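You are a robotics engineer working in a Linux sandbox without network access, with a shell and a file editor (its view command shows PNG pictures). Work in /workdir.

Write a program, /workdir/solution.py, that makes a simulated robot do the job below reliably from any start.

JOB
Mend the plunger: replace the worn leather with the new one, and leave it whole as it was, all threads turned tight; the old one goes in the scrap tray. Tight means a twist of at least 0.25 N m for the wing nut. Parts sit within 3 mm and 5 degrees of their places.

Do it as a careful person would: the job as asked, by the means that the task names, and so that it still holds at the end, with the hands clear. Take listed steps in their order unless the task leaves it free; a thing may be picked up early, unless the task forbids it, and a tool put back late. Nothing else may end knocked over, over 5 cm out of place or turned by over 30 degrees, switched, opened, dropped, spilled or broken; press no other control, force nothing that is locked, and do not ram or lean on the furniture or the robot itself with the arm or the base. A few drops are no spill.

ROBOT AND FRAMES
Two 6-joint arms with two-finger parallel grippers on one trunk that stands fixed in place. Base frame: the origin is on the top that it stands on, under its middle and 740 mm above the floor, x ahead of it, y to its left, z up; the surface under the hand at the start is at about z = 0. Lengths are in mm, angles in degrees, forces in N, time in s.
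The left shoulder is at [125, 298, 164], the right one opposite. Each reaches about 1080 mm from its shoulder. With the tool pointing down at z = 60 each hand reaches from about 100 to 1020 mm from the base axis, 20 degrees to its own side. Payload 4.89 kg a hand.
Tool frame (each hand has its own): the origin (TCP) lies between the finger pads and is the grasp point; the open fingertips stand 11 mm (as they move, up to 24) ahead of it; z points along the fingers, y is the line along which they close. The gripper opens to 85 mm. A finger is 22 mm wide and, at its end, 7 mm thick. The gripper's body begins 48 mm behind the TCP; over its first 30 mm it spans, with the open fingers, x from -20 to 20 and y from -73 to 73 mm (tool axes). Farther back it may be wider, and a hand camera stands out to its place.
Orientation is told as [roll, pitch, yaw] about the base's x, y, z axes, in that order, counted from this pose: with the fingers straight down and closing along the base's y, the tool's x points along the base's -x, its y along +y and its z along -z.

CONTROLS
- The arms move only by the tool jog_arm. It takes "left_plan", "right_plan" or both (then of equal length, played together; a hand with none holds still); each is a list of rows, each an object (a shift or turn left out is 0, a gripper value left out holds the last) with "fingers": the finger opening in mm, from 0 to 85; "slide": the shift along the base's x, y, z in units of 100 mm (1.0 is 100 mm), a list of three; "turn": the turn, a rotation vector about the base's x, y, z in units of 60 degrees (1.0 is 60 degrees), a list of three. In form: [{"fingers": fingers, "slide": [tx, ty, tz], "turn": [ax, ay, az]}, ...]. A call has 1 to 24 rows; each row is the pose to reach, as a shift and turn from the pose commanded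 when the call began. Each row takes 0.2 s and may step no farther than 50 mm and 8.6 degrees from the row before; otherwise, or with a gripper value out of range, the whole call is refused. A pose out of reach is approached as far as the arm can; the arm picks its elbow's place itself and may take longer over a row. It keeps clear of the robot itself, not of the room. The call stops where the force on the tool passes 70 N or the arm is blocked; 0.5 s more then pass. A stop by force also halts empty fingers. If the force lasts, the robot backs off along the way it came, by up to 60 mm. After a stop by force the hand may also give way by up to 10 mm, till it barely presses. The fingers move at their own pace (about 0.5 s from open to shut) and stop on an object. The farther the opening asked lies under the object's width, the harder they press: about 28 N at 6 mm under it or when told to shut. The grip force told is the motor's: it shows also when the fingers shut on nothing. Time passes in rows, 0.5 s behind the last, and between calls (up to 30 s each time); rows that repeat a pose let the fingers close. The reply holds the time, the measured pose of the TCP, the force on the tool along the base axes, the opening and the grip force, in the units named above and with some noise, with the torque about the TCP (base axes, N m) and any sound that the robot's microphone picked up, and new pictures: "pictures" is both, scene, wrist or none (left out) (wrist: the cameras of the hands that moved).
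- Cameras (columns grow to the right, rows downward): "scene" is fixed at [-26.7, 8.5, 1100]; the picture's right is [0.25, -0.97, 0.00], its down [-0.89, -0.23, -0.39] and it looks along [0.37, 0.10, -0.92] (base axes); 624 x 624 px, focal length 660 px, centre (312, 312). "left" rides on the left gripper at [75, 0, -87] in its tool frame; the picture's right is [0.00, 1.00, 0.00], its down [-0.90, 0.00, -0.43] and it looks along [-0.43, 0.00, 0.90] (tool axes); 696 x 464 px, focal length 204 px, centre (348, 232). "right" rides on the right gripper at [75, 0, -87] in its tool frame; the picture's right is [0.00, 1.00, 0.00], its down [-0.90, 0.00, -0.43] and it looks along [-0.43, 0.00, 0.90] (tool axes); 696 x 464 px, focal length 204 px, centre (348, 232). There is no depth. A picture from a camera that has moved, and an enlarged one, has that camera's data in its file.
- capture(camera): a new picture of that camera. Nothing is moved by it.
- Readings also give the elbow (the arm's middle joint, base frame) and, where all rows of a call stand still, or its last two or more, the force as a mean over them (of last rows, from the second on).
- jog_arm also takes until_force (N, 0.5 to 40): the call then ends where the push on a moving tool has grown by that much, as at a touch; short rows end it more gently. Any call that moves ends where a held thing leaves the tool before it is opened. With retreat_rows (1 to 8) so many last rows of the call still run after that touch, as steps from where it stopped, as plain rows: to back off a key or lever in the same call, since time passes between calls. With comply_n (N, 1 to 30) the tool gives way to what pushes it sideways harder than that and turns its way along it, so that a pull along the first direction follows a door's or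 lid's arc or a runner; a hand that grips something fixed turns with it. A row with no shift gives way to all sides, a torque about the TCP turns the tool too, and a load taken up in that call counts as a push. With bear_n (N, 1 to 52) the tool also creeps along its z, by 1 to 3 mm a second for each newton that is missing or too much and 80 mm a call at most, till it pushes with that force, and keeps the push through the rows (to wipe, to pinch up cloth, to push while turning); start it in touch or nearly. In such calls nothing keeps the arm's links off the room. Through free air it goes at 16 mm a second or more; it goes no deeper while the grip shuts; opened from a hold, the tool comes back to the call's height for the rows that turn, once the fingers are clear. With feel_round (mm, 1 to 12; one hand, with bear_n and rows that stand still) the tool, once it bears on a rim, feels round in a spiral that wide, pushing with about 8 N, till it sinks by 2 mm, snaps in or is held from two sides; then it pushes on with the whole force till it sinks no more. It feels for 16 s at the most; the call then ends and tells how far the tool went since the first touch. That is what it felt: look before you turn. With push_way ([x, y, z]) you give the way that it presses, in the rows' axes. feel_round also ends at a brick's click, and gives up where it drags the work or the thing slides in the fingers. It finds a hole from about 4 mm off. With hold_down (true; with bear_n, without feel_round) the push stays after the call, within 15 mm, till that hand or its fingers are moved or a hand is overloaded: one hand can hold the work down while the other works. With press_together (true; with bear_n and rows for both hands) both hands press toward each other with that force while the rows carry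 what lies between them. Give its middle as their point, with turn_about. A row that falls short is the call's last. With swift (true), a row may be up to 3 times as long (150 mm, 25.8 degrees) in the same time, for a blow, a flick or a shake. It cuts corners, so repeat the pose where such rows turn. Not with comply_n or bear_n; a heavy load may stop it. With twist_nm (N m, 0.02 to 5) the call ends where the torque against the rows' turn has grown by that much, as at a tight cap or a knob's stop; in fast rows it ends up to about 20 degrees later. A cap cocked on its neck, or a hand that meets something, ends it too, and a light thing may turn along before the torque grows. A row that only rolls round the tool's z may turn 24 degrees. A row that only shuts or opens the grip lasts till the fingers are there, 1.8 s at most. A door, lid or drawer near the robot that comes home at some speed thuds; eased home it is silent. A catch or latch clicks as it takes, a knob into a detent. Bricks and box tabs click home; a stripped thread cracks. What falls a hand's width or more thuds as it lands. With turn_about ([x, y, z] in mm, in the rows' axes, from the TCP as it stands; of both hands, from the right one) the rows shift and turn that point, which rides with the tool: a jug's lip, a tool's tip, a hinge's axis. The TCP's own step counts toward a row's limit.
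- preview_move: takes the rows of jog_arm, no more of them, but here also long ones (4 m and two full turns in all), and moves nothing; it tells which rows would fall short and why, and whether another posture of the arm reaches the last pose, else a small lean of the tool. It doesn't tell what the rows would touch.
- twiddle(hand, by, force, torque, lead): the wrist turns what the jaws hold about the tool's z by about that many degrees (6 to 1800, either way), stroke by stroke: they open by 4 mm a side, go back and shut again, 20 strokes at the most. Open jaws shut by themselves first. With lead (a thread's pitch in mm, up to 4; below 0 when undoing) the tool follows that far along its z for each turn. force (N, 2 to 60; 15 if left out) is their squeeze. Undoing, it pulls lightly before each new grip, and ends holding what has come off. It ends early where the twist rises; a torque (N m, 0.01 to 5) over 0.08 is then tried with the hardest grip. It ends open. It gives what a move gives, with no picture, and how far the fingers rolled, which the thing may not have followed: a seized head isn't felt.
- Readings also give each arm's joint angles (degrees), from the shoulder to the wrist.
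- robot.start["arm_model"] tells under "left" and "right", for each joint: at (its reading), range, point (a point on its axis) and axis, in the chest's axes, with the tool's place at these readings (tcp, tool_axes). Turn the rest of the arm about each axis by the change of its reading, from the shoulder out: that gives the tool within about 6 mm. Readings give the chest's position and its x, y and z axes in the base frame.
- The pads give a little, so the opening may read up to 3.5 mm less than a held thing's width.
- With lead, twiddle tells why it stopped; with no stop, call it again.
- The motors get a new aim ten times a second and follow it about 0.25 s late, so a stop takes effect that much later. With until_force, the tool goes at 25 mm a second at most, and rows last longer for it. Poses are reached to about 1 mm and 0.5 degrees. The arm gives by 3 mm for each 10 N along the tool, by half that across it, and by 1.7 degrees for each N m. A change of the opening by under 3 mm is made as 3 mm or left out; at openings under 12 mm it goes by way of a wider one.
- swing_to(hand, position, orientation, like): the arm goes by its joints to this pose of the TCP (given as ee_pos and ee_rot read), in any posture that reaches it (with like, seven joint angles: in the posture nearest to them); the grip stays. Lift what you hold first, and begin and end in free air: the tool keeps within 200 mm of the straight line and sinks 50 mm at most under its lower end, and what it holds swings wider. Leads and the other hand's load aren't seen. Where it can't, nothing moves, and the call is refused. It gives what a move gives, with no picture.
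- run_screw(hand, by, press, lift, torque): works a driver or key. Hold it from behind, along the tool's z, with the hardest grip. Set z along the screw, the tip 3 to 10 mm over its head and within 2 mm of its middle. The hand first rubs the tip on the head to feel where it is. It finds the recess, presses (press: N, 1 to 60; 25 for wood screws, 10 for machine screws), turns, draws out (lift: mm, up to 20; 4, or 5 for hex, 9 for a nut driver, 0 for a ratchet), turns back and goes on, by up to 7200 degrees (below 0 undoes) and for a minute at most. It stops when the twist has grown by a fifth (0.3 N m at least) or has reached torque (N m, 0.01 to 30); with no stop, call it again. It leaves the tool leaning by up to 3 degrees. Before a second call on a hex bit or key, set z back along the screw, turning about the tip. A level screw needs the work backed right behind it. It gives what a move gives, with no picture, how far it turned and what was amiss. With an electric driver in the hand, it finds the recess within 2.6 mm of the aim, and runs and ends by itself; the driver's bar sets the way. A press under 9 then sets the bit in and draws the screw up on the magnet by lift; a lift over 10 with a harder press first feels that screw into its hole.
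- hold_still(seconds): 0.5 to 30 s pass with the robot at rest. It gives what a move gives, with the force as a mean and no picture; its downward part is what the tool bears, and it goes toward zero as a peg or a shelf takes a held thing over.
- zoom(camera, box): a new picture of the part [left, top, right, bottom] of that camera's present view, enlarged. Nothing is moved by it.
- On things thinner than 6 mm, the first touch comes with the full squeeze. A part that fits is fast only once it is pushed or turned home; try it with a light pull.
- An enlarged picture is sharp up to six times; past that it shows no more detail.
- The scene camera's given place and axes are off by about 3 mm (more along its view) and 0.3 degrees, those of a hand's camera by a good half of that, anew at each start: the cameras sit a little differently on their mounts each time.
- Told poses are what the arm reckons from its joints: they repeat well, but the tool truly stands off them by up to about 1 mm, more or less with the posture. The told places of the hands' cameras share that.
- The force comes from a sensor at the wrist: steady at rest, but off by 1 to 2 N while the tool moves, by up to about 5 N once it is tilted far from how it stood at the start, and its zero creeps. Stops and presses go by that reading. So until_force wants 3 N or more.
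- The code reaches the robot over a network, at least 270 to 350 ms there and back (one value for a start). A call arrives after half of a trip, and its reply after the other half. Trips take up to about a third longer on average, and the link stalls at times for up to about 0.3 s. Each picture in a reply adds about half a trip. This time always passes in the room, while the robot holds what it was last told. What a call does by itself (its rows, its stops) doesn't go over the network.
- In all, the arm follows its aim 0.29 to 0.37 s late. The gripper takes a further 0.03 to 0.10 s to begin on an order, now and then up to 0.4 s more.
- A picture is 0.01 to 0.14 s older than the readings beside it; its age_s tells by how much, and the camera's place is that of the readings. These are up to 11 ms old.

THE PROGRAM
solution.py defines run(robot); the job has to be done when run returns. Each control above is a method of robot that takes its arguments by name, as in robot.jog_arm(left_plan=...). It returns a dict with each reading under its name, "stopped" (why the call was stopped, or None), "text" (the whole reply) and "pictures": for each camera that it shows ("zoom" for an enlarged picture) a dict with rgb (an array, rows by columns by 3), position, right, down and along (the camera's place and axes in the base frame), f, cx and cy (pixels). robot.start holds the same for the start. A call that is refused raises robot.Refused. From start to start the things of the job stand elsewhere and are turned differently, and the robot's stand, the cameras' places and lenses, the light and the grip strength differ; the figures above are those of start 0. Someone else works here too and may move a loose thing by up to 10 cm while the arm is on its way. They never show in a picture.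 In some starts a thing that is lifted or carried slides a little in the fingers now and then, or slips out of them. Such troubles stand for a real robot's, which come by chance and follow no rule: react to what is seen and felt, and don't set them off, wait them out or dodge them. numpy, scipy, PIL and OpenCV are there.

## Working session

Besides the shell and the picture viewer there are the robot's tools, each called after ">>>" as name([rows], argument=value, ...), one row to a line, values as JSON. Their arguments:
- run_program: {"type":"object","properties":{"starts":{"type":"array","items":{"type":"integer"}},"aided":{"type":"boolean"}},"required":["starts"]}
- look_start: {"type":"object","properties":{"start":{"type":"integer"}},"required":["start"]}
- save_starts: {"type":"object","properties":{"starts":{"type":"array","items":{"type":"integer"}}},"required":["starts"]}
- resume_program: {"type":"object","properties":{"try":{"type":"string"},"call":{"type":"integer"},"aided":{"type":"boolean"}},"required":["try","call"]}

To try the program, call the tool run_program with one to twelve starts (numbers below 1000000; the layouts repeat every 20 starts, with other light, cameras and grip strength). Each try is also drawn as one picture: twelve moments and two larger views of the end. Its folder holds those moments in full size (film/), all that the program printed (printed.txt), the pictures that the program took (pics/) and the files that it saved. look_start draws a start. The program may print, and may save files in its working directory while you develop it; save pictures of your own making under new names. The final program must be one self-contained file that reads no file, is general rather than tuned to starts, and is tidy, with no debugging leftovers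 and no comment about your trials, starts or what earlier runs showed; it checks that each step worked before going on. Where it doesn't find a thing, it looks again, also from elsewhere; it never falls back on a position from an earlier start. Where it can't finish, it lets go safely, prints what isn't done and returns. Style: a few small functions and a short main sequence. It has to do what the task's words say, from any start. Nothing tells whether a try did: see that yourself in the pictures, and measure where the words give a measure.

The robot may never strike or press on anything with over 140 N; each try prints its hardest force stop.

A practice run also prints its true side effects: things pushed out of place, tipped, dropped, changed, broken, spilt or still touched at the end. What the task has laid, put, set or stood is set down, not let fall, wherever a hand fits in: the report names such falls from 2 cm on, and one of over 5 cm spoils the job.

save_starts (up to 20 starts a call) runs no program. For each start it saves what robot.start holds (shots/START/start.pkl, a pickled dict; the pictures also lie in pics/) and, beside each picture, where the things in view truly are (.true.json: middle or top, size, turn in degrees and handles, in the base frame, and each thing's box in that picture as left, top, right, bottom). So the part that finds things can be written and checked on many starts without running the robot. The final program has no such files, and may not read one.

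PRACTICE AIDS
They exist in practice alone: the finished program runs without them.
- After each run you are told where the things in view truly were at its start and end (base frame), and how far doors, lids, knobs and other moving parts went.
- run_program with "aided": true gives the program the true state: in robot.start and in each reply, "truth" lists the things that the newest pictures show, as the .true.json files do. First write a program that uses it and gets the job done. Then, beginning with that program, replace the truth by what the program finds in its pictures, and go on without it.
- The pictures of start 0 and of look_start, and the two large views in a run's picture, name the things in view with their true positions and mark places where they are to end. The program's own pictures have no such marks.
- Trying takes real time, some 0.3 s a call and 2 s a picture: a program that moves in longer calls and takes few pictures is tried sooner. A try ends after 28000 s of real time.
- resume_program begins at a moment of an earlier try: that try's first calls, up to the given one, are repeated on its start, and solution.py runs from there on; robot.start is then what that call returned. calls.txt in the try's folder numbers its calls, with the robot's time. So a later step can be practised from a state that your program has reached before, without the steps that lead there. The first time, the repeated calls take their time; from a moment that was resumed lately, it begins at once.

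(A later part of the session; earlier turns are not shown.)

```bash
cd /workdir; ls; ls dev; cat dev/main.py
```

```text
dev
pics
runs
shots
solution.py
start0
aid.py
cal.pkl
data.py
dbg.py
e1.py
e2.py
e3.py
e4.py
e5.py
e6.py
ex.py
geo.py
geo2.py
geo3.py
geo4.py
lib.py
main.py
mk.sh
mont.py
s30.py
s31.py
show.py
t1.py
t2.py
t3.py
t4.py
t5.py
t6.py
tr.sh
vis.py
"""Mend the plunger.

The right hand unscrews the wing nut, lifts off the follower plate and lays the worn leather in the
scrap tray; then it puts on the new leather, the plate and the nut, and turns the nut tight.
Things are found by fitting their outlines to the pictures of the hand's camera. Each step begins
with a look, so that after a setback it can simply be begun again.

A pose is [x, y, z, yaw, lean] in mm and degrees. A thing's pose is that of the middle of its underside.
"""
from collections import namedtuple
from contextlib import suppress
from itertools import product

import cv2
import numpy as np
from scipy.spatial import cKDTree
from scipy.spatial.transform import Rotation

UP = np.array([0.0, 0.0, 1.0])
FINGERS_DOWN = np.diag([-1.0, 1.0, -1.0])
HOVER, CLEAR, HIGH = 146, 170, 310      # heights: just over the stud, over the plunger, over the leaflet
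TRAY_FLOOR = 4
PITCH = 1.5
TIGHT = 0.45                            # N m, well over the 0.25 that is asked
TRIES = 6
PARKING_PATH = [(380, 690, 420, 27, 0), (170, 825, 420, 62, 0), (-97, 809, 420, 100, 0)]
TILES = [np.array(tile, float) for tile in product((230, 490, -30), (0, -340, 340))]
HAND_BULK = np.array([(x, y, 80) for x in (-20, 20) for y in (-73, -35, 0, 35, 73)]
                     + [(x, y, 110) for x in (-100, -60) for y in (-25, 25)], float)


class Setback(Exception):
    """A step did not work this time."""


def turn(pose):
    return Rotation.from_euler("ZY", np.asarray(pose)[..., 3:], degrees=True)


def pose_at(place, z, yaw=0.0, lean=0.0):
    return np.array([place[0], place[1], z, yaw, lean], float)


def above(pose, height):
    return pose + [0, 0, height, 0, 0]


def wrap(angle, least):
    """The angle, give or take half turns, between least and least + 180."""
    return (angle - least) % 180 + least


def grid(reach, step):
    """All offsets within plus and minus reach, a step apart."""
    axes = [np.arange(-n, n + 1) * s for n, s in zip(np.ceil(np.divide(reach, step)), step)]
    return np.stack(np.meshgrid(*axes, indexing="ij"), -1).reshape(-1, len(axes))


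# ------------------------------------------------------------------ the things

def ring(radius, z, wall=False):
    """Samples of a round edge: point, tangent, and the normal of the face on which the edge shows."""
    angle = np.radians(np.arange(0, 360, 10))
    out = np.stack([np.cos(angle), np.sin(angle), 0 * angle], 1)
    return np.stack([radius * out + z * UP, np.cross(UP, out), out if wall else UP + 0 * out], 1)


def outline(corners, normal, count):
    """Samples, as for a ring, of the straight edges through these corners."""
    corners = np.array(corners, float)
    return np.array([[a + (b - a) * (k + 0.5) / count, (b - a) / np.linalg.norm(b - a), normal]
                     for a, b in zip(corners, corners[1:]) for k in range(count)])


def wings():
    profile = [(11, 4), (18.5, 6), (23, 17.5), (23.2, 23.1), (14.6, 23.6), (8.9, 13.2)]
    edges = []
    for face, side in product((-1, 1), repeat=2):
        corners = [(1.85 * face, side * r, z) for r, z in profile]
        edges += [outline(corners[:4], (face, 0, 0), 4), outline(corners[3:], UP, 5)]
    return np.vstack(edges)


def raised(edges, z):
    return edges + [z * UP, 0 * UP, 0 * UP]


CUP = np.vstack([ring(29, 0, True), ring(27.5, 15.5), ring(5.7, 17.2)])
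DISC = np.vstack([ring(23.5, 2.9), ring(12.5, 5.1, True), ring(12.5, 15), ring(6.7, 15)])
HUB = np.vstack([ring(10.5, 0, True), ring(9, 12), ring(5.9, 12)])
RIM = outline([(55, 65, 28), (-55, 65, 28), (-55, -65, 28), (55, -65, 28), (55, 65, 28)], UP, 20)
STACK = np.vstack([raised(CUP[:72], -17), DISC[:72], raised(HUB, 15)])

# face: radius and height of a circle that shows the colour; seat: the thing's height on the plunger;
# depth: how far under the TCP its underside is held; opening, squeeze: of the fingers, to take it
Thing = namedtuple("Thing", "name edges colour face radius seat depth opening squeeze", defaults=[0] * 4)
NUT = Thing("wing nut", np.vstack([HUB, wings()]), "grey", (7.5, 12), 23.5, 126, 31, 60, 38)
PLATE = Thing("follower plate", DISC, "brass", (19, 4), 23.5, 111, 29.5, 40, 15)
WORN = Thing("worn leather", CUP, "black", (25.5, 16), 29, 94, 23, 72, 48)
NEW = Thing("new leather", CUP, "tan", (25.5, 16), 29, 94, 25, 74, 52)
PLUNGER = Thing("plunger", STACK, "brass", (19, 4), 23.5, 111)
TRAY = Thing("scrap tray", RIM, "red", (45, 10), 55)

# lowest and highest hue, saturation and brightness (the table's is 1)
COLOURS = {"grey": ((0, 0, 0.45), (360, 0.3, 9)), "black": ((0, 0, 0), (360, 0.6, 0.7)),
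           "brass": ((34, 0.4, 0.3), (60, 1, 9)), "tan": ((17, 0.4, 0.3), (36, 1, 9)),
           "red": ((-20, 0.4, 0.3), (14, 1, 9))}


# ------------------------------------------------------------------ seeing

class View:
    """A picture of the hand's camera, made ready for fitting outlines to it."""

    def __init__(self, picture, eye, grey):
        self.eye = eye
        self.axes = np.array([picture[key] for key in ("right", "down", "along")])
        self.f, self.centre = picture["f"], np.array([picture["cx"], picture["cy"]]) - 0.5
        rgb = (picture["rgb"] / grey).astype(np.float32)
        self.hsv = cv2.cvtColor(cv2.GaussianBlur(rgb, (0, 0), 1.5), cv2.COLOR_RGB2HSV)
        smooth = cv2.GaussianBlur(np.sqrt(rgb), (0, 0), 1)
        gx, gy = cv2.Sobel(smooth, -1, 1, 0), cv2.Sobel(smooth, -1, 0, 1)
        self.contrast = (gx * gx + gy * gy).sum(2)
        scale = cv2.GaussianBlur(self.contrast, (0, 0), 2.5) + 0.5 * self.contrast + 0.006
        self.edges = np.dstack([(gy * gy - gx * gx).sum(2), (-2 * gx * gy).sum(2)]) / scale[..., None]

    def pixels(self, points):
        seen = (points - self.eye) @ self.axes.T
        return (self.centre + self.f * seen[..., :2] / np.maximum(seen[..., 2:], 1)).astype(np.float32)

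    def shows(self, mask, points):
        """Whether each point lies in the picture and on the mask."""
        at = np.clip(np.round(self.pixels(points)).astype(int) + 1, 0, np.add(mask.shape[::-1], 1))
        return np.pad(mask, 1)[at[..., 1], at[..., 0]]

    def coloured(self, colour):
        low, high = np.array(COLOURS[colour])
        hsv = np.dstack([(self.hsv[..., 0] - low[0]) % 360 + low[0], self.hsv[..., 1:]])
        return ((hsv >= low) & (hsv <= high)).all(2)

    def colour_share(self, thing, poses):
        """How much of the thing's top has its colour, for each pose."""
        points = ring(*thing.face)[::3, 0] @ turn(poses).inv().as_matrix() + poses[:, None, :3]
        return self.shows(self.coloured(thing.colour), points).mean(1)

    def match(self, edges, poses, blur):
        """How well the picture's edges, blurred by so many mm, follow these edges, for each pose."""
        pixels_per_mm = self.f / np.linalg.norm(poses[:, :3].mean(0) - self.eye)
        image = cv2.GaussianBlur(self.edges, (0, 0), max(blur * pixels_per_mm, 0.1))
        scores = []
        for chunk in np.array_split(poses, len(poses) // 1000 + 1):
            points, tangents, normals = edges.swapaxes(0, 1)[:, None] @ turn(chunk).inv().as_matrix()
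            points += chunk[:, None, :3]
            facing = ((self.eye - points) * normals).sum(2) > 0
            at = self.pixels(points)
            dx, dy = np.moveaxis(self.pixels(points + 0.5 * tangents) - at, 2, 0)
            found = cv2.remap(image, at, None, cv2.INTER_LINEAR)
            along = (found[..., 0] * (dx * dx - dy * dy) + found[..., 1] * 2 * dx * dy) / (dx * dx + dy * dy + 1e-6)
            scores.append((along * facing).sum(1) / np.maximum(facing.sum(1), 1))
        return np.concatenate(scores)

    def fit(self, thing, guess, reach):
        """The best pose within reach of the guess (along the guess's own axes), and its score."""
        step = np.array([1, 1, 1, 5, 5]) * thing.radius / 20
        offsets = grid(reach, step)
        for _ in range(6):
            poses = guess + np.hstack([turn(guess * [0, 0, 0, 1, 0]).apply(offsets[:, :3]), offsets[:, 3:]])
            scores = self.match(thing.edges, poses, step[0] / 2)
            step = step / 2
            offsets = offsets[np.argsort(-scores)[:8], None] + grid(np.sign(reach) * step, step)
            offsets = np.unique(offsets.reshape(-1, 5).round(4), axis=0)
        return poses[scores.argmax()], scores.max()

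    def locate(self, thing, guess, reach, least=0.4):
        """The thing's pose near the guess, or None if it isn't there."""
        pose, score = self.fit(thing, guess, reach)
        mirrors = thing is NUT
        return pose if score >= least and (mirrors or self.colour_share(thing, pose[None])[0] >= 0.3) else None

    def candidates(self, thing, centre):
        """The three likeliest poses of the thing in a wide area around the centre."""
        step = thing.radius / 11
        poses = centre + grid((170, 240, 0, 0, 0), (step, step, 1, 1, 1))
        share = self.colour_share(thing, poses)
        poses, share = poses[share >= 0.5], share[share >= 0.5]
        found = []
        if len(poses):
            scores = self.match(HUB if thing is NUT else thing.edges, poses, step / 2) + 0.2 * share
            while len(found) < 3 and scores.max() > 0.2:
                found.append(poses[scores.argmax()])
                scores[np.linalg.norm(poses - found[-1], axis=1) < thing.radius] = 0
        return found

    def room(self, points):
        """The distance from each point on the table to the nearest place that isn't seen to be bare."""
        bare = self.coloured("grey") & (cv2.dilate(self.contrast, np.ones((3, 3))) < 0.2)
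        table = points.mean(0) * [1, 1, 0] + grid((200, 200, 0), (2, 2, 1))
        return cKDTree(table[~self.shows(bare, table), :2]).query(points[:, :2])[0]


# ------------------------------------------------------------------ moving

class Hand:
    """An arm with its camera. Moves take its working point, the underside of what it holds, to a pose."""

    def __init__(self, robot, side):
        self.robot, self.side, self.reply = robot, side, robot.start
        self.place, self.facing = self.measured()           # the TCP, as commanded
        self.offset, self.tilt = -30 * UP, 0.0              # the working point, in the hand's axes
        self.load = None
        self.camera, self.grey = robot.start["pictures"][side], None
        self.mount = self.facing.inv().apply(self.camera["position"] - self.place)
        self.camera_axes = self.facing.inv().apply([self.camera[key] for key in ("right", "down", "along")])

    def read(self, name):
        return np.array(self.reply[f"{self.side}_{name}"], float)

    def measured(self):
        return self.read("ee_pos"), Rotation.from_euler("xyz", self.read("ee_rot"), degrees=True)

    @property
    def pose(self):
        yaw, lean, _ = self.facing.as_euler("ZYX", degrees=True)
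        return np.array([*self.place + self.facing.apply(self.offset), (yaw + 135) % 360 - 135, lean + self.tilt])

    def prepare(self, thing, lean=0.0):
        """Sets the working point to where the thing's underside will be in a grip with this lean."""
        leaning = turn([0, 0, 0, 0, lean])
        pads = thing.depth - 14 + 0.1 * abs(lean)
        self.offset, self.tilt = -14 * UP - leaning.inv().apply(pads * UP), -lean

    def plan(self, poses):
        """The rows that lead through these poses, and the TCP's place and rotation in the last."""
        facings = turn(poses - [0, 0, 0, 0, self.tilt])
        places = poses[:, :3] - facings.apply(self.offset)
        turns = (facings * self.facing.inv()).as_rotvec(degrees=True)
        rows = [{"slide": (s / 100).tolist(), "turn": (t / 60).tolist()} for s, t in zip(places - self.place, turns)]
        return {f"{self.side}_plan": rows}, (places[-1], facings[-1])

    def reaches(self, pose):
        rows, _ = self.plan(np.array([above(pose, CLEAR), pose]))
        return "every row is in reach" in self.robot.preview_move(**rows)["text"]

    def jog(self, poses, **guard):
        """Runs through the poses and keeps track of the commanded pose. False if the guard stopped it."""
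        rows, (place, facing) = self.plan(poses)
        self.reply = self.robot.jog_arm(**rows, **guard)
        stopped = self.reply["stopped"] or ""
        short = "out of reach" in self.reply["text"]
        if "row's line" in stopped:
            way = place - self.place
            place = self.place + way * (way @ (self.read("ee_pos") - self.place)) / (way @ way)
        elif stopped or short or "bear_n" in guard:
            place, facing = self.measured()
        self.place, self.facing = place, facing
        if "left the tool" in stopped:
            raise Setback("a part slipped out of the fingers")
        if stopped and not guard or short and np.linalg.norm(self.pose - poses[-1]) > 8:
            raise Setback(f"the {self.side} arm did not get where it was sent")
        return not stopped

    def move(self, goal, step=40, degrees=8, **guard):
        """Goes straight to the pose, by so many mm and degrees a row. False if the guard stopped it."""
        way = goal - self.pose
        count = int(np.ceil(max(np.linalg.norm(way[:3]) / step, np.linalg.norm(way[3:]) / degrees, 1)))
        path = np.vstack([np.linspace(self.pose, goal, count + 1)[1:], goal])
        if not all(self.jog(poses, **guard) for poses in np.array_split(path, (len(path) + 23) // 24)):
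            return False
        place, facing = self.measured()
        astray = max(np.linalg.norm(place - self.place), np.degrees((facing * self.facing.inv()).magnitude()))
        if not guard and 0.9 < astray < 8 and np.linalg.norm(self.read("ft_force")) < 3:
            self.place, self.facing = place, facing
            self.jog(np.array([goal, goal]))
        return True

    def travel(self, goal):
        """Goes to the pose: if that lies elsewhere on the table, then up, across and down."""
        if np.linalg.norm(goal[:2] - self.pose[:2]) > 12 or abs(goal[3] - self.pose[3]) > 20:
            level = max(self.pose[2], goal[2], CLEAR)
            if level > self.pose[2] + 5:
                self.move(above(self.pose, level - self.pose[2]), 25)
            self.move(above(goal, level - goal[2]))
        if np.abs(goal - self.pose).max() > 0.3:
            self.move(goal, 20)

    def grip(self, opening):
        self.reply = self.robot.jog_arm(**{f"{self.side}_plan": [{"fingers": float(opening)}] * 2})
        return self.read("finger_gap")

    def let_go(self, opening):
        self.grip(opening)
        self.load, self.offset, self.tilt = None, -30 * UP, 0.0

    def holds(self):
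        return self.load is not None and self.read("gripper_force") > 2

    def look(self, pose, radius):
        """An enlarged picture that shows about that radius around the pose."""
< truncated lines 336-349 >
...dius
        reach = (spread, spread, height, 90 if thing in (NUT, TRAY) else 0, 0)
        return self.look(guess, 1.7 * thing.radius + 8).locate(thing, guess, reach)

    def check_load(self):
        """Sees how the load sits in the fingers, and sets the working point by it."""
        thing = self.load
        squash = min(1.0, (self.read("finger_gap") + 0.5) / 58) if thing is NEW else 1.0
        shape = thing._replace(edges=thing.edges * [1, squash, 1])
        seen, score = self.look(self.pose, 48).fit(shape, self.pose, (7, 1, 7, 0, 18))
        if score < 0.3 or not self.holds():
            raise Setback(f"the {thing.name} is not in the fingers as it should be")
        place, facing = self.measured()
        self.offset = facing.inv().apply(seen[:3] - place)
        askew = seen[4] - self.pose[4]
        self.tilt += askew if abs(askew) > 3 else 0


# ------------------------------------------------------------------ the job

class Job:
    def __init__(self, robot):
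        self.robot, self.hand = robot, Hand(robot, "right")
        self.axis = None        # of the plunger
        self.last_seen = {}

    def vantage(self, place):
        """Takes the camera high over the place, as near as the arm easily gets."""
        self.hand.travel(pose_at(np.clip(place[:2] + [75, 0], (240, -200), (430, 240)), HIGH))

    def find(self, thing, z=0):
        """Searches the table for the thing, from where it was last seen outward; two viewpoints must agree."""
        last = self.last_seen.get(thing.name, TILES[0])[:2]
        tiles = [last] + sorted((t for t in TILES if np.linalg.norm(t - last) > 30), key=lambda t: np.linalg.norm(t - last))
        for aside, tile in product(((0, -50), (60, 90)), tiles):
            self.vantage(tile + aside)
            for guess in self.hand.look(pose_at(tile, z), 190).candidates(thing, pose_at(tile, z)):
                pose = self.hand.inspect(thing, guess)
                if pose is not None:
                    self.vantage(pose)
                    pose = self.hand.inspect(thing, pose)
                if pose is not None:
                    self.last_seen[thing.name] = pose
                    return pose
        raise Setback(f"the {thing.name} is nowhere to be seen")

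    def confirm(self, thing, guess, height=0):
        pose = self.hand.inspect(thing, guess, height)
        if pose is None:
            raise Setback(f"the {thing.name} is not where it should be")
        self.last_seen[thing.name] = pose
        return pose

    def on_stud(self, thing):
        """The part's pose on the plunger, or None if it isn't there."""
        self.hand.travel(pose_at(self.axis, 158))
        guess = pose_at(self.axis, thing.seat + 5)
        reach = (0, 0, 7, 90, 0) if thing is NUT else (1, 1, 7, 0, 0)
        return self.hand.look(guess, 48).locate(thing, guess, reach, least=0.33)

    def free_spot(self):
        """A place on the bare table, within reach and clear of the plunger."""
        for wish in ((20, 125), (20, -135), (0, 260), (0, -220)):
            wish = pose_at(self.axis + wish, 0)
            self.vantage(wish)
            spots = wish + grid((90, 40, 0, 0, 0), (5, 5, 1, 1, 1))
            spots = spots[np.abs(spots[:, 1] - self.axis[1]) >= 115]
            room = self.hand.look(wish, 170).room(spots[:, :3])
            best = np.argmax(np.minimum(room, 52) - 0.05 * np.linalg.norm(spots - wish, axis=1))
            if room[best] >= 42 and self.hand.reaches(spots[best]):
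                return spots[best]
        raise Setback("there is no free place on the table")

    def grasps(self, thing, pose):
        """The ways (yaw, lean) to grip a part on the table, those with room for the hand first."""
        yaws = range(-90, 151, 30) if thing is not NUT else {wrap(pose[3], least) for least in (-110, -30)}
        ways = np.array(list(product(yaws, (0, 15, 25, 35))), float)
        facings = turn(np.pad(ways, ((0, 0), (3, 0))))
        view = self.hand.look(pose, 120)
        room = np.min([view.room(pose[:3] + facings.apply([0, side * (thing.opening / 2 + 14), 0])) for side in (-1, 1)], 0)
        bulk = HAND_BULK @ facings.inv().as_matrix() + pose[:3]
        clearance = np.linalg.norm(bulk[..., :2] - self.axis, axis=2).min(1)
        cost = np.maximum(10 - room, 0) + np.maximum(42 - clearance, 0) + np.abs(ways[:, 0]) / 60 + ways[:, 1] / 3
        return ways[np.argsort(cost)]

    def grasp(self, thing, pose):
        """Lowers the open fingers around the part and closes them."""
        self.hand.grip(thing.opening)
        self.hand.travel(above(pose, 32))
        if not self.hand.move(pose, 4, until_force=10):
            raise Setback(f"something is in the way of the fingers at the {thing.name}")
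        self.hand.grip(thing.squeeze)

    def lift(self, thing):
        self.hand.load = thing
        self.hand.move(above(self.hand.pose, 32), 5)
        self.hand.travel(pose_at(self.hand.pose, CLEAR, *self.hand.pose[3:]))
        self.hand.check_load()

    def pick_up(self, thing):
        """Finds a part on the table and lifts it."""
        hand = self.hand
        pose = self.find(thing)
        hand.grip(thing.opening)
        for yaw, lean in self.grasps(thing, pose):
            hand.prepare(thing, lean)
            if hand.reaches(pose_at(pose, 0, yaw)):
                break
        else:
            raise Setback(f"the {thing.name} is out of reach")
        hand.travel(pose_at(pose, 36, yaw))
        pose = self.confirm(thing, pose, 4)
        if thing is NUT:
            yaw = wrap(pose[3], yaw - 90)
        self.grasp(thing, pose_at(pose, TRAY_FLOOR if pose[2] > 2.5 else 0, yaw))
        self.lift(thing)

    def set_down(self, spot):
        """Lowers the load till it touches, lets go, and sees that it lies there."""
        hand, thing = self.hand, self.hand.load
        hand.travel(above(spot, 36))
        hand.move(above(spot, -8), 2, until_force=3)
        if hand.pose[2] > spot[2] + 5:
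            raise Setback(f"something is in the way under the {thing.name}")
        hand.let_go(thing.opening)
        hand.move(above(spot, 60), 15)
        self.confirm(thing, spot)

    def half_turns(self, nut, end):
        """Turns the nut by its wing tips, toward the yaw 180 (off) or 0 (on), till it resists.

        Yields after each stroke, with the nut still in the grip.
        """
        hand = self.hand
        hand.prepare(NUT)
        hand.grip(NUT.opening)
        z, yaw = nut[2], wrap(nut[3], 0)
        hand.move(pose_at(self.axis, 158, yaw))
        for _ in range(18):
            hand.move(pose_at(self.axis, z, yaw), 10, 20)
            z += PITCH * (end - yaw) / 360
            if hand.grip(NUT.squeeze) < 44 or not hand.move(pose_at(self.axis, z + (end > 0), end), degrees=10, twist_nm=0.13):
                break
            yield
            hand.grip(NUT.opening)
            yaw = 180 - end
        hand.let_go(NUT.opening)

    def grip_hub(self, nut, least_yaw):
        """Grips the nut across its hub, so that the fingers' edges can bear on the wings."""
        hand = self.hand
        hand.grip(NUT.opening)
        yaw = wrap(nut[3] + 90, least_yaw)
        hand.move(pose_at(self.axis, 158, yaw))
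        hand.move(pose_at(self.axis, nut[2] - 2, yaw), 10)
        hand.grip(8)

    def unscrew(self, nut):
        """Takes the nut off the stud."""
        hand = self.hand
        self.grip_hub(nut, -80)
        hand.move(hand.pose + [0, 0, 0.3, 90, 0])
        hand.let_go(NUT.opening)
        hand.move(above(hand.pose, 34), 15)
        for _ in self.half_turns(self.confirm(NUT, nut, 3), 180):
            if hand.move(above(hand.pose, 7), 1, until_force=5):
                return
        raise Setback("the wing nut did not come off")

    def free_plate(self):
        """Raises the gripped plate a little; if the worn leather clings to it, twists it loose on the plunger."""
        hand, seated = self.hand, self.hand.pose
        for press in (5, 8, 12, None):
            hand.move(above(seated, 9), 3)
            guess = pose_at(self.axis, WORN.seat + 4)
            leather, _ = hand.look(guess, 48).fit(WORN, guess, (0, 0, 7, 0, 0))
            if leather[2] < guess[2]:
                return
            hand.move(seated, 3)
            if press:
                for twist in (0, 15, -15, 0):
                    hand.move(seated + [0, 0, -press, twist, 0], 2, 4)
        raise Setback("the worn leather clings to the follower plate")

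    def take(self, thing):
        """Takes the part into the hand, from the plunger or from the table."""
        pose = self.on_stud(thing)
        if pose is None:
            return self.pick_up(thing)
        if thing is NUT:
            self.unscrew(pose)
        else:
            self.hand.prepare(thing)
            self.grasp(thing, pose)
            if thing is PLATE:
                self.free_plate()
        self.last_seen[thing.name] = pose
        self.lift(thing)

    def lower_onto_stud(self, yaw, force):
        hand = self.hand
        hand.travel(pose_at(self.axis, CLEAR, yaw))
        for _ in range(2):
            hand.check_load()
            hand.move(pose_at(self.axis, HOVER, yaw), 10)
        hand.move(pose_at(self.axis, hand.load.seat - 5, yaw), 1.5, until_force=force)

    def catch_thread(self):
        """Gives the nut half a turn under a light push; True if it then holds against a pull."""
        hand = self.hand
        hand.move(pose_at(self.axis, hand.pose[2], hand.pose[3] - 168), bear_n=5, push_way=[0, 0, -1])
        resting = hand.pose
        if hand.move(above(resting, 8), 1, until_force=9):
            return False
        hand.move(resting)
        return True

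    # The steps

    def clear_left_arm(self):
        left = Hand(self.robot, "left")
        for pose in PARKING_PATH:
            left.move(np.array(pose, float))

    def survey(self):
        """Finds the plunger's axis; two opposite views of it also tell how the camera sits on its mount."""
        hand = self.hand
        hand.grip(NUT.opening)
        guess, seen = self.find(PLUNGER, PLUNGER.seat), []
        for yaw in (180, 0):
            hand.travel(pose_at(guess, 158, yaw))
            seen.append(self.confirm(PLUNGER, guess, 5))
        middle = np.mean(seen, axis=0)
        self.axis = middle[:2]
        hand.mount += [*self.axis - seen[1][:2], PLUNGER.seat - middle[2]]

    def lay_aside(self, thing):
        self.take(thing)
        self.set_down(self.free_spot())

    def scrap(self, thing):
        self.take(thing)
        tray = self.find(TRAY)
        self.hand.travel(pose_at(tray[:2] + [30, 0], 70))
        self.set_down(pose_at(self.confirm(TRAY, tray), TRAY_FLOOR))

    def put_on(self, thing):
        """Puts the part on the plunger: a leather or the plate down on its seat, the nut into the thread."""
        hand = self.hand
        pose = self.on_stud(thing)
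        if pose is not None and (thing is NUT or pose[2] < thing.seat + 2):
            return
        self.take(thing)
        for force in (4, 6, 9):
            self.lower_onto_stud(180 if thing is NUT else hand.pose[3], force)
            if self.catch_thread() if thing is NUT else hand.pose[2] < thing.seat + 3:
                break
        else:
            raise Setback(f"the {thing.name} does not go onto the stud")
        hand.let_go(thing.opening)
        pose = self.on_stud(thing)
        if pose is None or thing is not NUT and pose[2] > thing.seat + 2:
            raise Setback(f"the {thing.name} does not sit on the plunger")

    def run_down(self):
        """Turns the nut down the thread till it meets the plate."""
        self.put_on(NUT)
        before = self.on_stud(NUT)
        for _ in self.half_turns(before, 0):
            pass
        after = self.on_stud(NUT)
        if after is None or after[2] > NUT.seat + 1.5:
            if after is not None and after[2] > before[2] - 0.5:
                self.take(NUT)
            raise Setback("the wing nut did not run down the thread")

    def tighten(self):
        hand = self.hand
        nut = self.on_stud(NUT)
        if nut is None:
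            raise Setback("the wing nut is not on the plunger")
        self.grip_hub(nut, 15)
        hand.move(hand.pose - [0, 0, 0, 70, 0], degrees=2.5, twist_nm=0.2)
        for _ in range(25):
            twist = hand.read("torque")[2]
            if twist >= TIGHT:
                hand.move(hand.pose + [0, 0, 0, 2, 0])
                return hand.let_go(NUT.opening)
            hand.move(hand.pose - [0, 0, 0, np.clip(6 * (TIGHT - twist), 0.8, 2), 0])
        raise Setback("the wing nut did not come tight")

    def check_plunger(self):
        for thing in (NEW, PLATE, NUT):
            pose = self.on_stud(thing)
            if pose is None or abs(pose[2] - thing.seat) > 2.5:
                raise Setback(f"the {thing.name} is not in its place")

    def check_tray(self):
        if np.linalg.norm(self.find(WORN, TRAY_FLOOR)[:2] - self.find(TRAY)[:2]) > 35:
            self.scrap(WORN)

    def recover(self):
        """Ends with an empty hand, well over the table; what it still carries is set down first."""
        hand = self.hand
        with suppress(Setback, self.robot.Refused):
            if hand.holds():
                self.set_down(self.free_spot())
        with suppress(Setback, self.robot.Refused):
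            if hand.holds():
                hand.move(above(hand.pose, -8 - hand.pose[2]), 4, until_force=3)
        with suppress(Setback, self.robot.Refused):
            hand.let_go(min(hand.read("finger_gap") + 14, 85))
            hand.travel(above(hand.pose, max(CLEAR - hand.pose[2], 0)))

    def persist(self, step, *things):
        """Tries a step till it has worked. Returns None then, else what went wrong last."""
        for _ in range(TRIES):
            try:
                return step(*things)
            except (Setback, self.robot.Refused) as setback:
                trouble = setback
                self.recover()
        return trouble


def run(robot):
    job = Job(robot)
    steps = [("clear the left arm away", job.clear_left_arm),
             ("find the plunger", job.survey),
             ("take off the wing nut", job.lay_aside, NUT),
             ("take off the follower plate", job.lay_aside, PLATE),
             ("put the worn leather in the scrap tray", job.scrap, WORN),
             ("put on the new leather", job.put_on, NEW),
             ("put on the follower plate", job.put_on, PLATE),
             ("screw on the wing nut", job.run_down),
             ("turn the wing nut tight", job.tighten),
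             ("check the plunger", job.check_plunger),
             ("check the scrap tray", job.check_tray)]
    for done, (_, *step) in enumerate(steps):
        trouble = job.persist(*step)
        if trouble:
            print(f"Stopped, as {trouble}. Not done: " + "; ".join(what for what, *_ in steps[done:]) + ".")
            return
    print("The plunger is mended.")
```

```bash
cd /workdir; cat dev/dbg.py dev/mk.sh dev/tr.sh dev/ex.py dev/e4.py dev/e2.py dev/e3.py
```

```text
# ======================= development only
import json as _json, time as _time
np.set_printoptions(precision=1, suppress=True, linewidth=220)
_T = {}; _LOG = []; _N = [0]
def _w(*a):
    with open('trace.txt', 'a') as f: print(*a, file=f)
class _Spy:
    def __init__(s, r): s.r = r; s.start = r.start; s.Refused = r.Refused
    def __getattr__(s, k):
        def call(**kw):
            _N[0] += 1
            try: r = getattr(s.r, k)(**kw)
            except s.r.Refused as e: _w(_N[0], 'REFUSED', k, str(e)[:200]); print('REFUSED', str(e)[:150]); raise
            if k == 'jog_arm':
                h = 'right' if 'right_plan' in kw else 'left'; rows = kw[h + '_plan']
                o = {a: b for a, b in kw.items() if 'plan' not in a}
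                if 'fingers' in rows[0]: o['f'] = rows[0]['fingers']
                ex = [l[:90] for l in r['text'].split('\n') if not l.startswith(('time', 'left_', 'right_', 'chest', 'right joints', 'left joints', 'head'))]
                _w(f"{_N[0]} t={r['time']} n={len(rows)} {o or ''} p={r[h+'_ee_pos']} r={r[h+'_ee_rot']} F={r[h+'_ft_force']} Tz={r[h+'_torque'][2]} gap={r[h+'_finger_gap']} g={r[h+'_gripper_force']}".replace(', ', ','), *ex)
                s.last = r
            if k == 'zoom':
                _T.clear(); _T.update({a['name']: a for a in r.get('truth', [])}); q = s.__dict__.get('last', s.start); _LOG.append(dict(call=_N[0], truth=dict(_T), rot=q['right_ee_rot'], pos=q['right_ee_pos'], gap=q['right_finger_gap']))
                _json.dump(_LOG, open('log.json', 'w'))
            if k == 'preview_move': _w(_N[0], 'preview', r['text'][:100].replace('\n', ' '))
            return r
        return call
_fit = View.fit
def _fitw(s, thing, guess, reach):
    p, sc = _fit(s, thing, guess, reach)
    t = _T.get('follower plate' if thing.name == 'plunger' else thing.name)
    _w(f"{_N[0]} pic{len(_LOG)} SEE {thing.name} {'HELD ' if reach[4] else ''}{p} s={sc:.2f} c={s.colour_share(thing, p[None])[0]:.2f}", *(['true', t.get('centre'), t.get('yaw'), 'tilt', t.get('tilt')] if t else []))
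    return p, sc
View.fit = _fitw
_init = Setback.__init__
def _sinit(s, m): _init(s, m); _w('SETBACK', m); print('setback', _N[0], m[:60])
Setback.__init__ = _sinit
_per = Job.persist
def _persist(s, step, *things):
    _w('STEP', step.__name__, *[t.name for t in things], 'axis', s.axis, 'mount', s.hand.mount, 'grey', s.hand.grey)
    return _per(s, step, *things)
Job.persist = _persist
_run = run
def run(robot): _run(_Spy(robot))
#!/bin/sh
cat /workdir/dev/main.py /workdir/dev/dbg.py $1 > /workdir/solution.py
#!/bin/sh
# tr.sh run from to
awk -v a=$2 -v b=$3 '{ if ($1+0>0) n=$1+0; if (n>=a && n<=b) print }' /workdir/runs/$1/trace.txt | sed 's/stopped in row/STOP/; s/(right hand): //; s/the force on the tool changed.*/force/; s/the torque grew.*/torque/; s/the commanded pose.*//' | cut -c1-${4:-170}

def TR(job, *names):
    r = job.robot.r.capture(camera='right')
    out = {}
    for a in r.get('truth', []):
        if a['name'] in names: print('   TRUE', a['name'], a.get('centre'), 'yaw', a.get('yaw'), 'tilt', a.get('tilt')); out[a['name']] = a
    return out
def ST(hand, tag=''):
    print(tag, 'pose', hand.pose, 'F', hand.read('ft_force'), 'gap', hand.read('finger_gap'), 'g', hand.read('gripper_force'))
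def setup(robot, axis, mount, grey):
    r = _Spy(robot)
    start = dict(robot.hold_still(seconds=0.5))
    start['pictures'] = {s: robot.capture(camera=s)['pictures'][s] for s in ('right', 'left')}
    r.start = start
    job = Job(r); job.axis = np.array(axis, float); job.hand.mount = np.array(mount, float); job.hand.grey = np.array(grey, float)
    return job
AX, MO, GR = (255.3, -99.9), (-75.2, 0, 85.1), (143, 154, 160)
def sweep(job, sign, n, limit, step=1.5):
    hand = job.hand
    nut = job.on_stud(NUT); print('nut', nut)
    job.grip_hub(nut, 15)
    hand.move(hand.pose + [0, 0, 0, sign * 24, 0])
    out = []
    for k in range(n):
        hand.move(hand.pose + [0, 0, 0, sign * step, 0])
        t = hand.read('torque')[2]; out.append(f"{hand.read('ee_rot')[2]:.0f}:{t:.2f}".replace('0.', '.'))
        if abs(t) > limit: break
    print(*out)
    hand.move(hand.pose - [0, 0, 0, sign * 3, 0]); hand.let_go(60); hand.move(above(hand.pose, 34))
def run(robot):
    job = setup(robot, AX, MO, GR); hand = job.hand
    sweep(job, 1, 26, 0.9)
    sweep(job, -1, 50, 0.75)
    sweep(job, 1, 30, 0.9)
    print(job.on_stud(NUT))
def flip(job, name, at, h, yaw0, yaw, opening, squeeze, R, lean=45, force=8, spot=None, n=3, lean0=0):
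    hand = job.hand
    hand.offset, hand.tilt = -13 * UP, 0.0
    hand.grip(opening)
    p = pose_at(at, h, yaw0, lean0)
    hand.travel(above(p, 40))
    ok = hand.move(p, 3, until_force=5); ST(hand, f'down {ok}')
    hand.grip(squeeze); ST(hand, 'grip')
    try:
        hand.move(above(p, 40), 5)
        p = pose_at(at if spot is None else spot, 45, yaw, 0)
        hand.travel(p)
        hand.move(p + [0, 0, 0, 0, lean]); TR(job, name)
        hand.move(p + [0, 0, -35, 0, lean], 2, until_force=3); ST(hand, 'touch')
        d = np.array([np.cos(np.radians(yaw)), np.sin(np.radians(yaw)), 0, 0, 0])
        for k in range(n):
            hand.move(hand.pose + d * R * 0.5, 1.2, bear_n=force, push_way=[0, 0, -1]); ST(hand, 'roll'); TR(job, name)
    except Setback: pass
    hand.grip(opening)
    hand.move(above(hand.pose, 50), 10)
    hand.move(hand.pose * [1, 1, 1, 1, 0]); hand.look(hand.pose * [1, 1, 0, 1, 0], 60)
    return TR(job, name)[name]
def run(robot):
    job = setup(robot, AX, MO, GR); hand = job.hand
    hand.offset = -13 * UP
    for lean in (-35, 70):
      print('lean', lean)
      for x in (200, 300, 400, 500):
        line = []
        for y in (-500, -400, -300, -200, 0, 150, 300):
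            ok = ''
            for yaw, c in ((-90, 'R'), (-45, 'r'), (0, 'F'), (45, 'l'), (90, 'L'), (135, 'b')):
                p = pose_at((x, y), 16, yaw, lean)
                rows, _ = hand.plan(np.array([pose_at((400, y), 200, yaw / 2, 0), pose_at((x, y), 170, yaw, 0), pose_at((x, y), 40, yaw, 0), pose_at((x, y), 40, yaw, lean / 2), p]))
                ok += c if 'every row is in reach' in robot.preview_move(**rows)['text'] else '.'
            line.append(ok)
        print(x, *line)
    t = TR(job, 'new leather')['new leather']
    t = flip(job, 'new leather', t['centre'], 11, 90, -45, 74, 52, 24, lean=70, spot=(400, -420), force=8, lean0=-35, n=2)
    t = flip(job, 'new leather', t['centre'], 11, 90, -45, 74, 52, 24, lean=65, spot=(400, -420), force=8, lean0=-30, n=2)
    t = flip(job, 'new leather', t['centre'], 11, 90, -45, 74, 52, 24, lean=65, spot=(400, -420), force=12, lean0=-25, n=2)

import pickle as _pk
_SH = []
def snap(job, name, target, radius, tag):
    """zoomed picture with truth, kept for offline tests"""
    hand = job.hand; keep = {}
    oi = View.__init__
    def ni(s, picture, eye, grey): keep.update(picture={k: picture[k] for k in ('rgb', 'right', 'down', 'along', 'f', 'cx', 'cy')}, eye=eye, grey=grey); oi(s, picture, eye, grey)
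    View.__init__ = ni
    hand.look(target, radius); View.__init__ = oi
    keep.update(name=name, tag=tag, truth=dict(_T), axis=job.axis, target=target)
    _SH.append(keep); _pk.dump(_SH, open('shots.pkl', 'wb'))
    return _T.get(name)
def run(robot):
    job = Job(_Spy(robot)); hand = job.hand
    rng = np.random.default_rng(int(abs(robot.start['right_ee_pos'][1]) * 10))
    job.clear_left_arm(); job.persist(job.survey)
    for thing in (NUT, PLATE, WORN, NEW):
        try:
            job.take(thing)
            d = rng.choice([0, 3, 15, 35, 60, 120]); a = np.radians(rng.uniform(-150, 120) if thing is NEW else 80)
            hand.travel(pose_at(job.axis + d * np.array([np.cos(a), np.sin(a)]), 158, rng.uniform(0, 150) if thing is NUT else 0))
        except Setback: d = -1
        hand.let_go(thing.opening); hand.move(above(hand.pose, 20))
        c = pose_at(job.axis + (0, 40), 0)
        job.vantage(c[:2] + (0, -50)); t = snap(job, thing.name, c, 190, 'wide')
        if t is None: t = snap(job, thing.name, c, 400, 'wider')
        if t is None:
            job.vantage(c[:2] + (60, 120)); t = snap(job, thing.name, c, 400, 'wider')
        if t is None: print(thing.name, d, 'unseen'); continue
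        p = pose_at(t['centre'], max(t['centre'][2] - 10, 0))
        snap(job, thing.name, p, 55, 'far')
        job.vantage(p); snap(job, thing.name, p, 55, 'above')
        print(thing.name[:5], d, np.array(t['centre']) - [*job.axis.round(), 0], 'tilt', t.get('tilt'))
```

```bash
cd /workdir; ls -lt dev | head -8; ls -lt runs | head -12; sed -n 334,352p dev/main.py; echo ----; cat dev/e5.py; echo ----; cat dev/e6.py; echo; echo ----; tail -25 solution.py
```

```text
total 160
-rw-r--r-- 1 agent agent   776 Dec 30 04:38 e4.py
-rw-r--r-- 1 agent agent  2502 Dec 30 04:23 dbg.py
-rw-r--r-- 1 agent agent  1857 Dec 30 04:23 e3.py
-rw-r--r-- 1 agent agent  2236 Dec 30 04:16 e2.py
-rw-r--r-- 1 agent agent  1415 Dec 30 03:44 e1.py
-rw-r--r-- 1 agent agent    63 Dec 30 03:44 s30.py
-rw-r--r-- 1 agent agent    66 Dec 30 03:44 s31.py
total 296
drwxr-xr-x 4 agent agent 4096 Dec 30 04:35 029_start45
drwxr-xr-x 4 agent agent 4096 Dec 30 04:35 029_start47
drwxr-xr-x 4 agent agent 4096 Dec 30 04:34 029_start51
drwxr-xr-x 4 agent agent 4096 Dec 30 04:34 029_start46
drwxr-xr-x 4 agent agent 4096 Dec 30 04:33 029_start50
drwxr-xr-x 4 agent agent 4096 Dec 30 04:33 029_start41
drwxr-xr-x 4 agent agent 4096 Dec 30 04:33 029_start49
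drwxr-xr-x 4 agent agent 4096 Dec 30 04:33 029_start43
drwxr-xr-x 4 agent agent 4096 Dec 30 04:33 029_start44
drwxr-xr-x 4 agent agent 4096 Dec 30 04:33 029_start48
drwxr-xr-x 4 agent agent 4096 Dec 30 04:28 029_start42
        self.robot, self.hand = robot, Hand(robot, "right")
        self.axis = None        # of the plunger
        self.last_seen = {}

    def vantage(self, place):
        """Takes the camera high over the place, as near as the arm easily gets."""
        self.hand.travel(pose_at(np.clip(place[:2] + [75, 0], (240, -200), (430, 240)), HIGH))

    def find(self, thing, z=0):
        """Searches the table for the thing, from where it was last seen outward; two viewpoints must agree."""
        last = self.last_seen.get(thing.name, TILES[0])[:2]
        tiles = [last] + sorted((t for t in TILES if np.linalg.norm(t - last) > 30), key=lambda t: np.linalg.norm(t - last))
        for aside, tile in product(((0, -50), (60, 90)), tiles):
            self.vantage(tile + aside)
            for guess in self.hand.look(pose_at(tile, z), 190).candidates(thing, pose_at(tile, z)):
                pose = self.hand.inspect(thing, guess)
                if pose is not None:
                    self.vantage(pose)
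                    pose = self.hand.inspect(thing, pose)
----
def run(robot):
    s=robot.start
    for h in ('right','left'):
        a=A(robot,h)
        for P in ([135,-258],[97,-191],[63,-152],[144,-223],[154,-163],[148,-38],[226,-227]):
            for yaw in (0,90,-90):
                d=np.array([*P,22])-a.cp
                rows=[dict(slide=[d[0]/100,d[1]/100,-1.0],turn=[0,0,yaw/60]),dict(slide=list(d/100),turn=[0,0,yaw/60])]
                r=robot.preview_move(**{h+'_plan':rows})
                print(h,P,yaw,{k:v for k,v in r.items() if k not in('truth','pictures')} if P[0]==135 and yaw==0 else r['text'])
----
def run(robot):
    s=robot.start
    l=A(robot,'left'); a=A(robot,'right')
    B=np.array([60,420.])
    p=l.cp; r0=np.linalg.norm(p[:2]-B); h0=np.degrees(np.arctan2(*(p[:2]-B)[::-1]))
    n=24; rows=[]
    for i in range(1,n+1):
        h=np.radians(h0+(75-h0)*i/n); r=r0+(460-r0)*i/n; z=p[2]+(450-p[2])*min(1,i/6)
        rows.append(dict(slide=list((np.array([B[0]+r*np.cos(h),B[1]+r*np.sin(h),z])-p)/100),turn=[0,0,(75-h0)*i/n/60]))
    l.jog(rows,pictures='wrist'); print(l.last['left_joint angles'],l.last['left_elbow'])
    a.last=l.last
    a.go(a.cp+[0,0,420-a.cp[2]])
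    a.go([320,-20,400],pictures='both')
    for P in ([50,0,60],[90,0,22],[130,0,22],[20,0,400],[135,240,25],[235,290,25],[185,240,25]):
        for yaw in (0,180):
            d=np.array(P)-a.cp
            rows=[dict(slide=[0,0,0],turn=[0,0,yaw/60/2]),dict(slide=[d[0]/100,d[1]/100,-2.0 if P[2]<200 else 0],turn=[0,0,yaw/60]),dict(slide=list(d/100),turn=[0,0,yaw/60])]
            print(P,yaw,robot.preview_move(right_plan=rows)['text'][:140])

----
    r = _Spy(robot)
    start = dict(robot.hold_still(seconds=0.5))
    start['pictures'] = {s: robot.capture(camera=s)['pictures'][s] for s in ('right', 'left')}
    r.start = start
    job = Job(r); job.axis = np.array(axis, float); job.hand.mount = np.array(mount, float); job.hand.grey = np.array(grey, float)
    return job
AX, MO, GR = (255.3, -99.9), (-75.2, 0, 85.1), (143, 154, 160)
def sweep(job, sign, n, limit, step=1.5):
    hand = job.hand
    nut = job.on_stud(NUT); print('nut', nut)
    job.grip_hub(nut, 15)
    hand.move(hand.pose + [0, 0, 0, sign * 24, 0])
    out = []
    for k in range(n):
        hand.move(hand.pose + [0, 0, 0, sign * step, 0])
        t = hand.read('torque')[2]; out.append(f"{hand.read('ee_rot')[2]:.0f}:{t:.2f}".replace('0.', '.'))
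        if abs(t) > limit: break
    print(*out)
    hand.move(hand.pose - [0, 0, 0, sign * 3, 0]); hand.let_go(60); hand.move(above(hand.pose, 34))
def run(robot):
    job = setup(robot, AX, MO, GR); hand = job.hand
    sweep(job, 1, 26, 0.9)
    sweep(job, -1, 50, 0.75)
    sweep(job, 1, 30, 0.9)
    print(job.on_stud(NUT))
```

>>> resume_program(try="runs/022_start29", call=419, aided=true)

```text
start 29: the program ran to its end; ended at 1036 s after 152 calls; force stops 0; side effects: none; picture: runs/030_start29/film.png
truly, at the start (base frame, mm): new leather middle [291.0, -221.0, 9.0], turned -139.0 degrees; follower plate middle [255.0, -100.0, 119.0], turned -90.0 degrees; wing nut middle [255.0, -100.0, 138.0], turned -90.0 degrees; worn leather middle [255.0, -100.0, 103.0], turned -90.0 degrees; scrap top [235.0, 140.0, 4.0], turned -90.0 degrees; leaflet middle [587.0, -57.0, 133.0], turned -81.0 degrees; grease tin middle [690.0, -580.0, 25.0], turned -90.0 degrees; scrap tray middle [235.0, 140.0, 14.0], turned -90.0 degrees
truly, at the end (base frame, mm): new leather middle [255.0, -100.0, 103.0], turned -139.0 degrees; follower plate middle [254.0, -100.0, 119.0], turned -75.0 degrees; wing nut middle [255.0, -100.0, 138.0], turned 95.0 degrees; worn leather middle [235.0, 143.0, 13.0], turned -103.0 degrees; scrap top [235.0, 140.0, 4.0], turned -90.0 degrees; scrap tray middle [235.0, 140.0, 14.0], turned -90.0 degrees; leaflet middle [587.0, -57.0, 133.0], turned -81.0 degrees
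nut [255.3 -99.9 126.7 -15.2   0. ]
100:-.20 101:-.23 102:-.26 104:-.25 106:-.23 108:-.23 110:-.04 111:-.05 113:-.03 114:-.03 116:-.01 117:-.02 119:-.04 120:-.04 122:-.02 123:-.01 125:-.02 126:-.03 128:-.04 129:-.03 130:-.03 132:-.03 134:-.02 135:-.01 137:-.03 138:-.01
nut [255.3 -99.9 126.4  20.4   0. ]
85:.07 84:.08 82:.08 80:.07 79:.08 78:.06 76:.07 74:.06 73:.04 71:.03 70:.00 68:.01 67:-.01 66:-.02 64:.03 62:.08 61:.09 60:.13 58:.12 56:.06 55:.05 53:.07 52:.08 50:.07 49:.08 47:.09 46:.15 45:.07 43:.21 42:.22 40:.26 38:.22 37:.33 36:.26 34:.31 33:.32 31:.35 30:.44 28:.43 27:.46 26:.46 24:.51 23:.53 21:.70 20:.67 19:.80
nut [255.3 -99.9 126.6 -37.6   0. ]
78:-.22 79:-.28 80:-.28 82:-.28 83:-.30 86:-.28 87:-.25 89:-.21 90:-.07 92:-.07 94:-.05 95:-.10 96:-.07 98:-.02 100:-.02 101:-.03 103:-.02 104:.00 106:-.02 107:-.02 109:-.02 110:-.03 112:-.03 113:-.02 115:-.03 116:-.01 118:-.01 119:-.02 121:-.02 122:-.02
[255.3 -99.9 126.9   5.1   0. ]
```

```bash
cd /workdir; sed -n 296,330p dev/main.py
```

```text
    def look(self, pose, radius):
        """An enlarged picture that shows about that radius around the pose."""
        place, facing = self.measured()
        ray = self.camera_axes @ (facing.inv().apply(pose[:3] + 10 * UP - place) - self.mount)
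        scale, size = self.camera["f"] / max(ray[2], 1), np.array(self.camera["rgb"].shape[1::-1])
        half = np.round(np.clip(2 * scale * radius / size[1], 1 / 6, 1) * size / 2)
        middle = np.clip(np.round(size / 2 + scale * ray[:2]), half, size - half)
        box = [int(edge) for edge in (*middle - half, *middle + half)]
        picture = self.robot.zoom(camera=self.side, box=box)["pictures"]["zoom"]
        if self.grey is None:
            self.grey = np.median(picture["rgb"].reshape(-1, 3), axis=0)
        return View(picture, place + facing.apply(self.mount), self.grey)

    def inspect(self, thing, guess, height=0):
        """The pose of a thing that lies near the guess, or None."""
        spread = 0.25 * thing.radius
        reach = (spread, spread, height, 90 if thing in (NUT, TRAY) else 0, 0)
        return self.look(guess, 1.7 * thing.radius + 8).locate(thing, guess, reach)

    def check_load(self):
        """Sees how the load sits in the fingers, and sets the working point by it."""
        thing = self.load
        squash = min(1.0, (self.read("finger_gap") + 0.5) / 58) if thing is NEW else 1.0
        shape = thing._replace(edges=thing.edges * [1, squash, 1])
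        seen, score = self.look(self.pose, 48).fit(shape, self.pose, (7, 1, 7, 0, 18))
        if score < 0.3 or not self.holds():
            raise Setback(f"the {thing.name} is not in the fingers as it should be")
        place, facing = self.measured()
        self.offset = facing.inv().apply(seen[:3] - place)
        askew = seen[4] - self.pose[4]
        self.tilt += askew if abs(askew) > 3 else 0


# ------------------------------------------------------------------ the job
```

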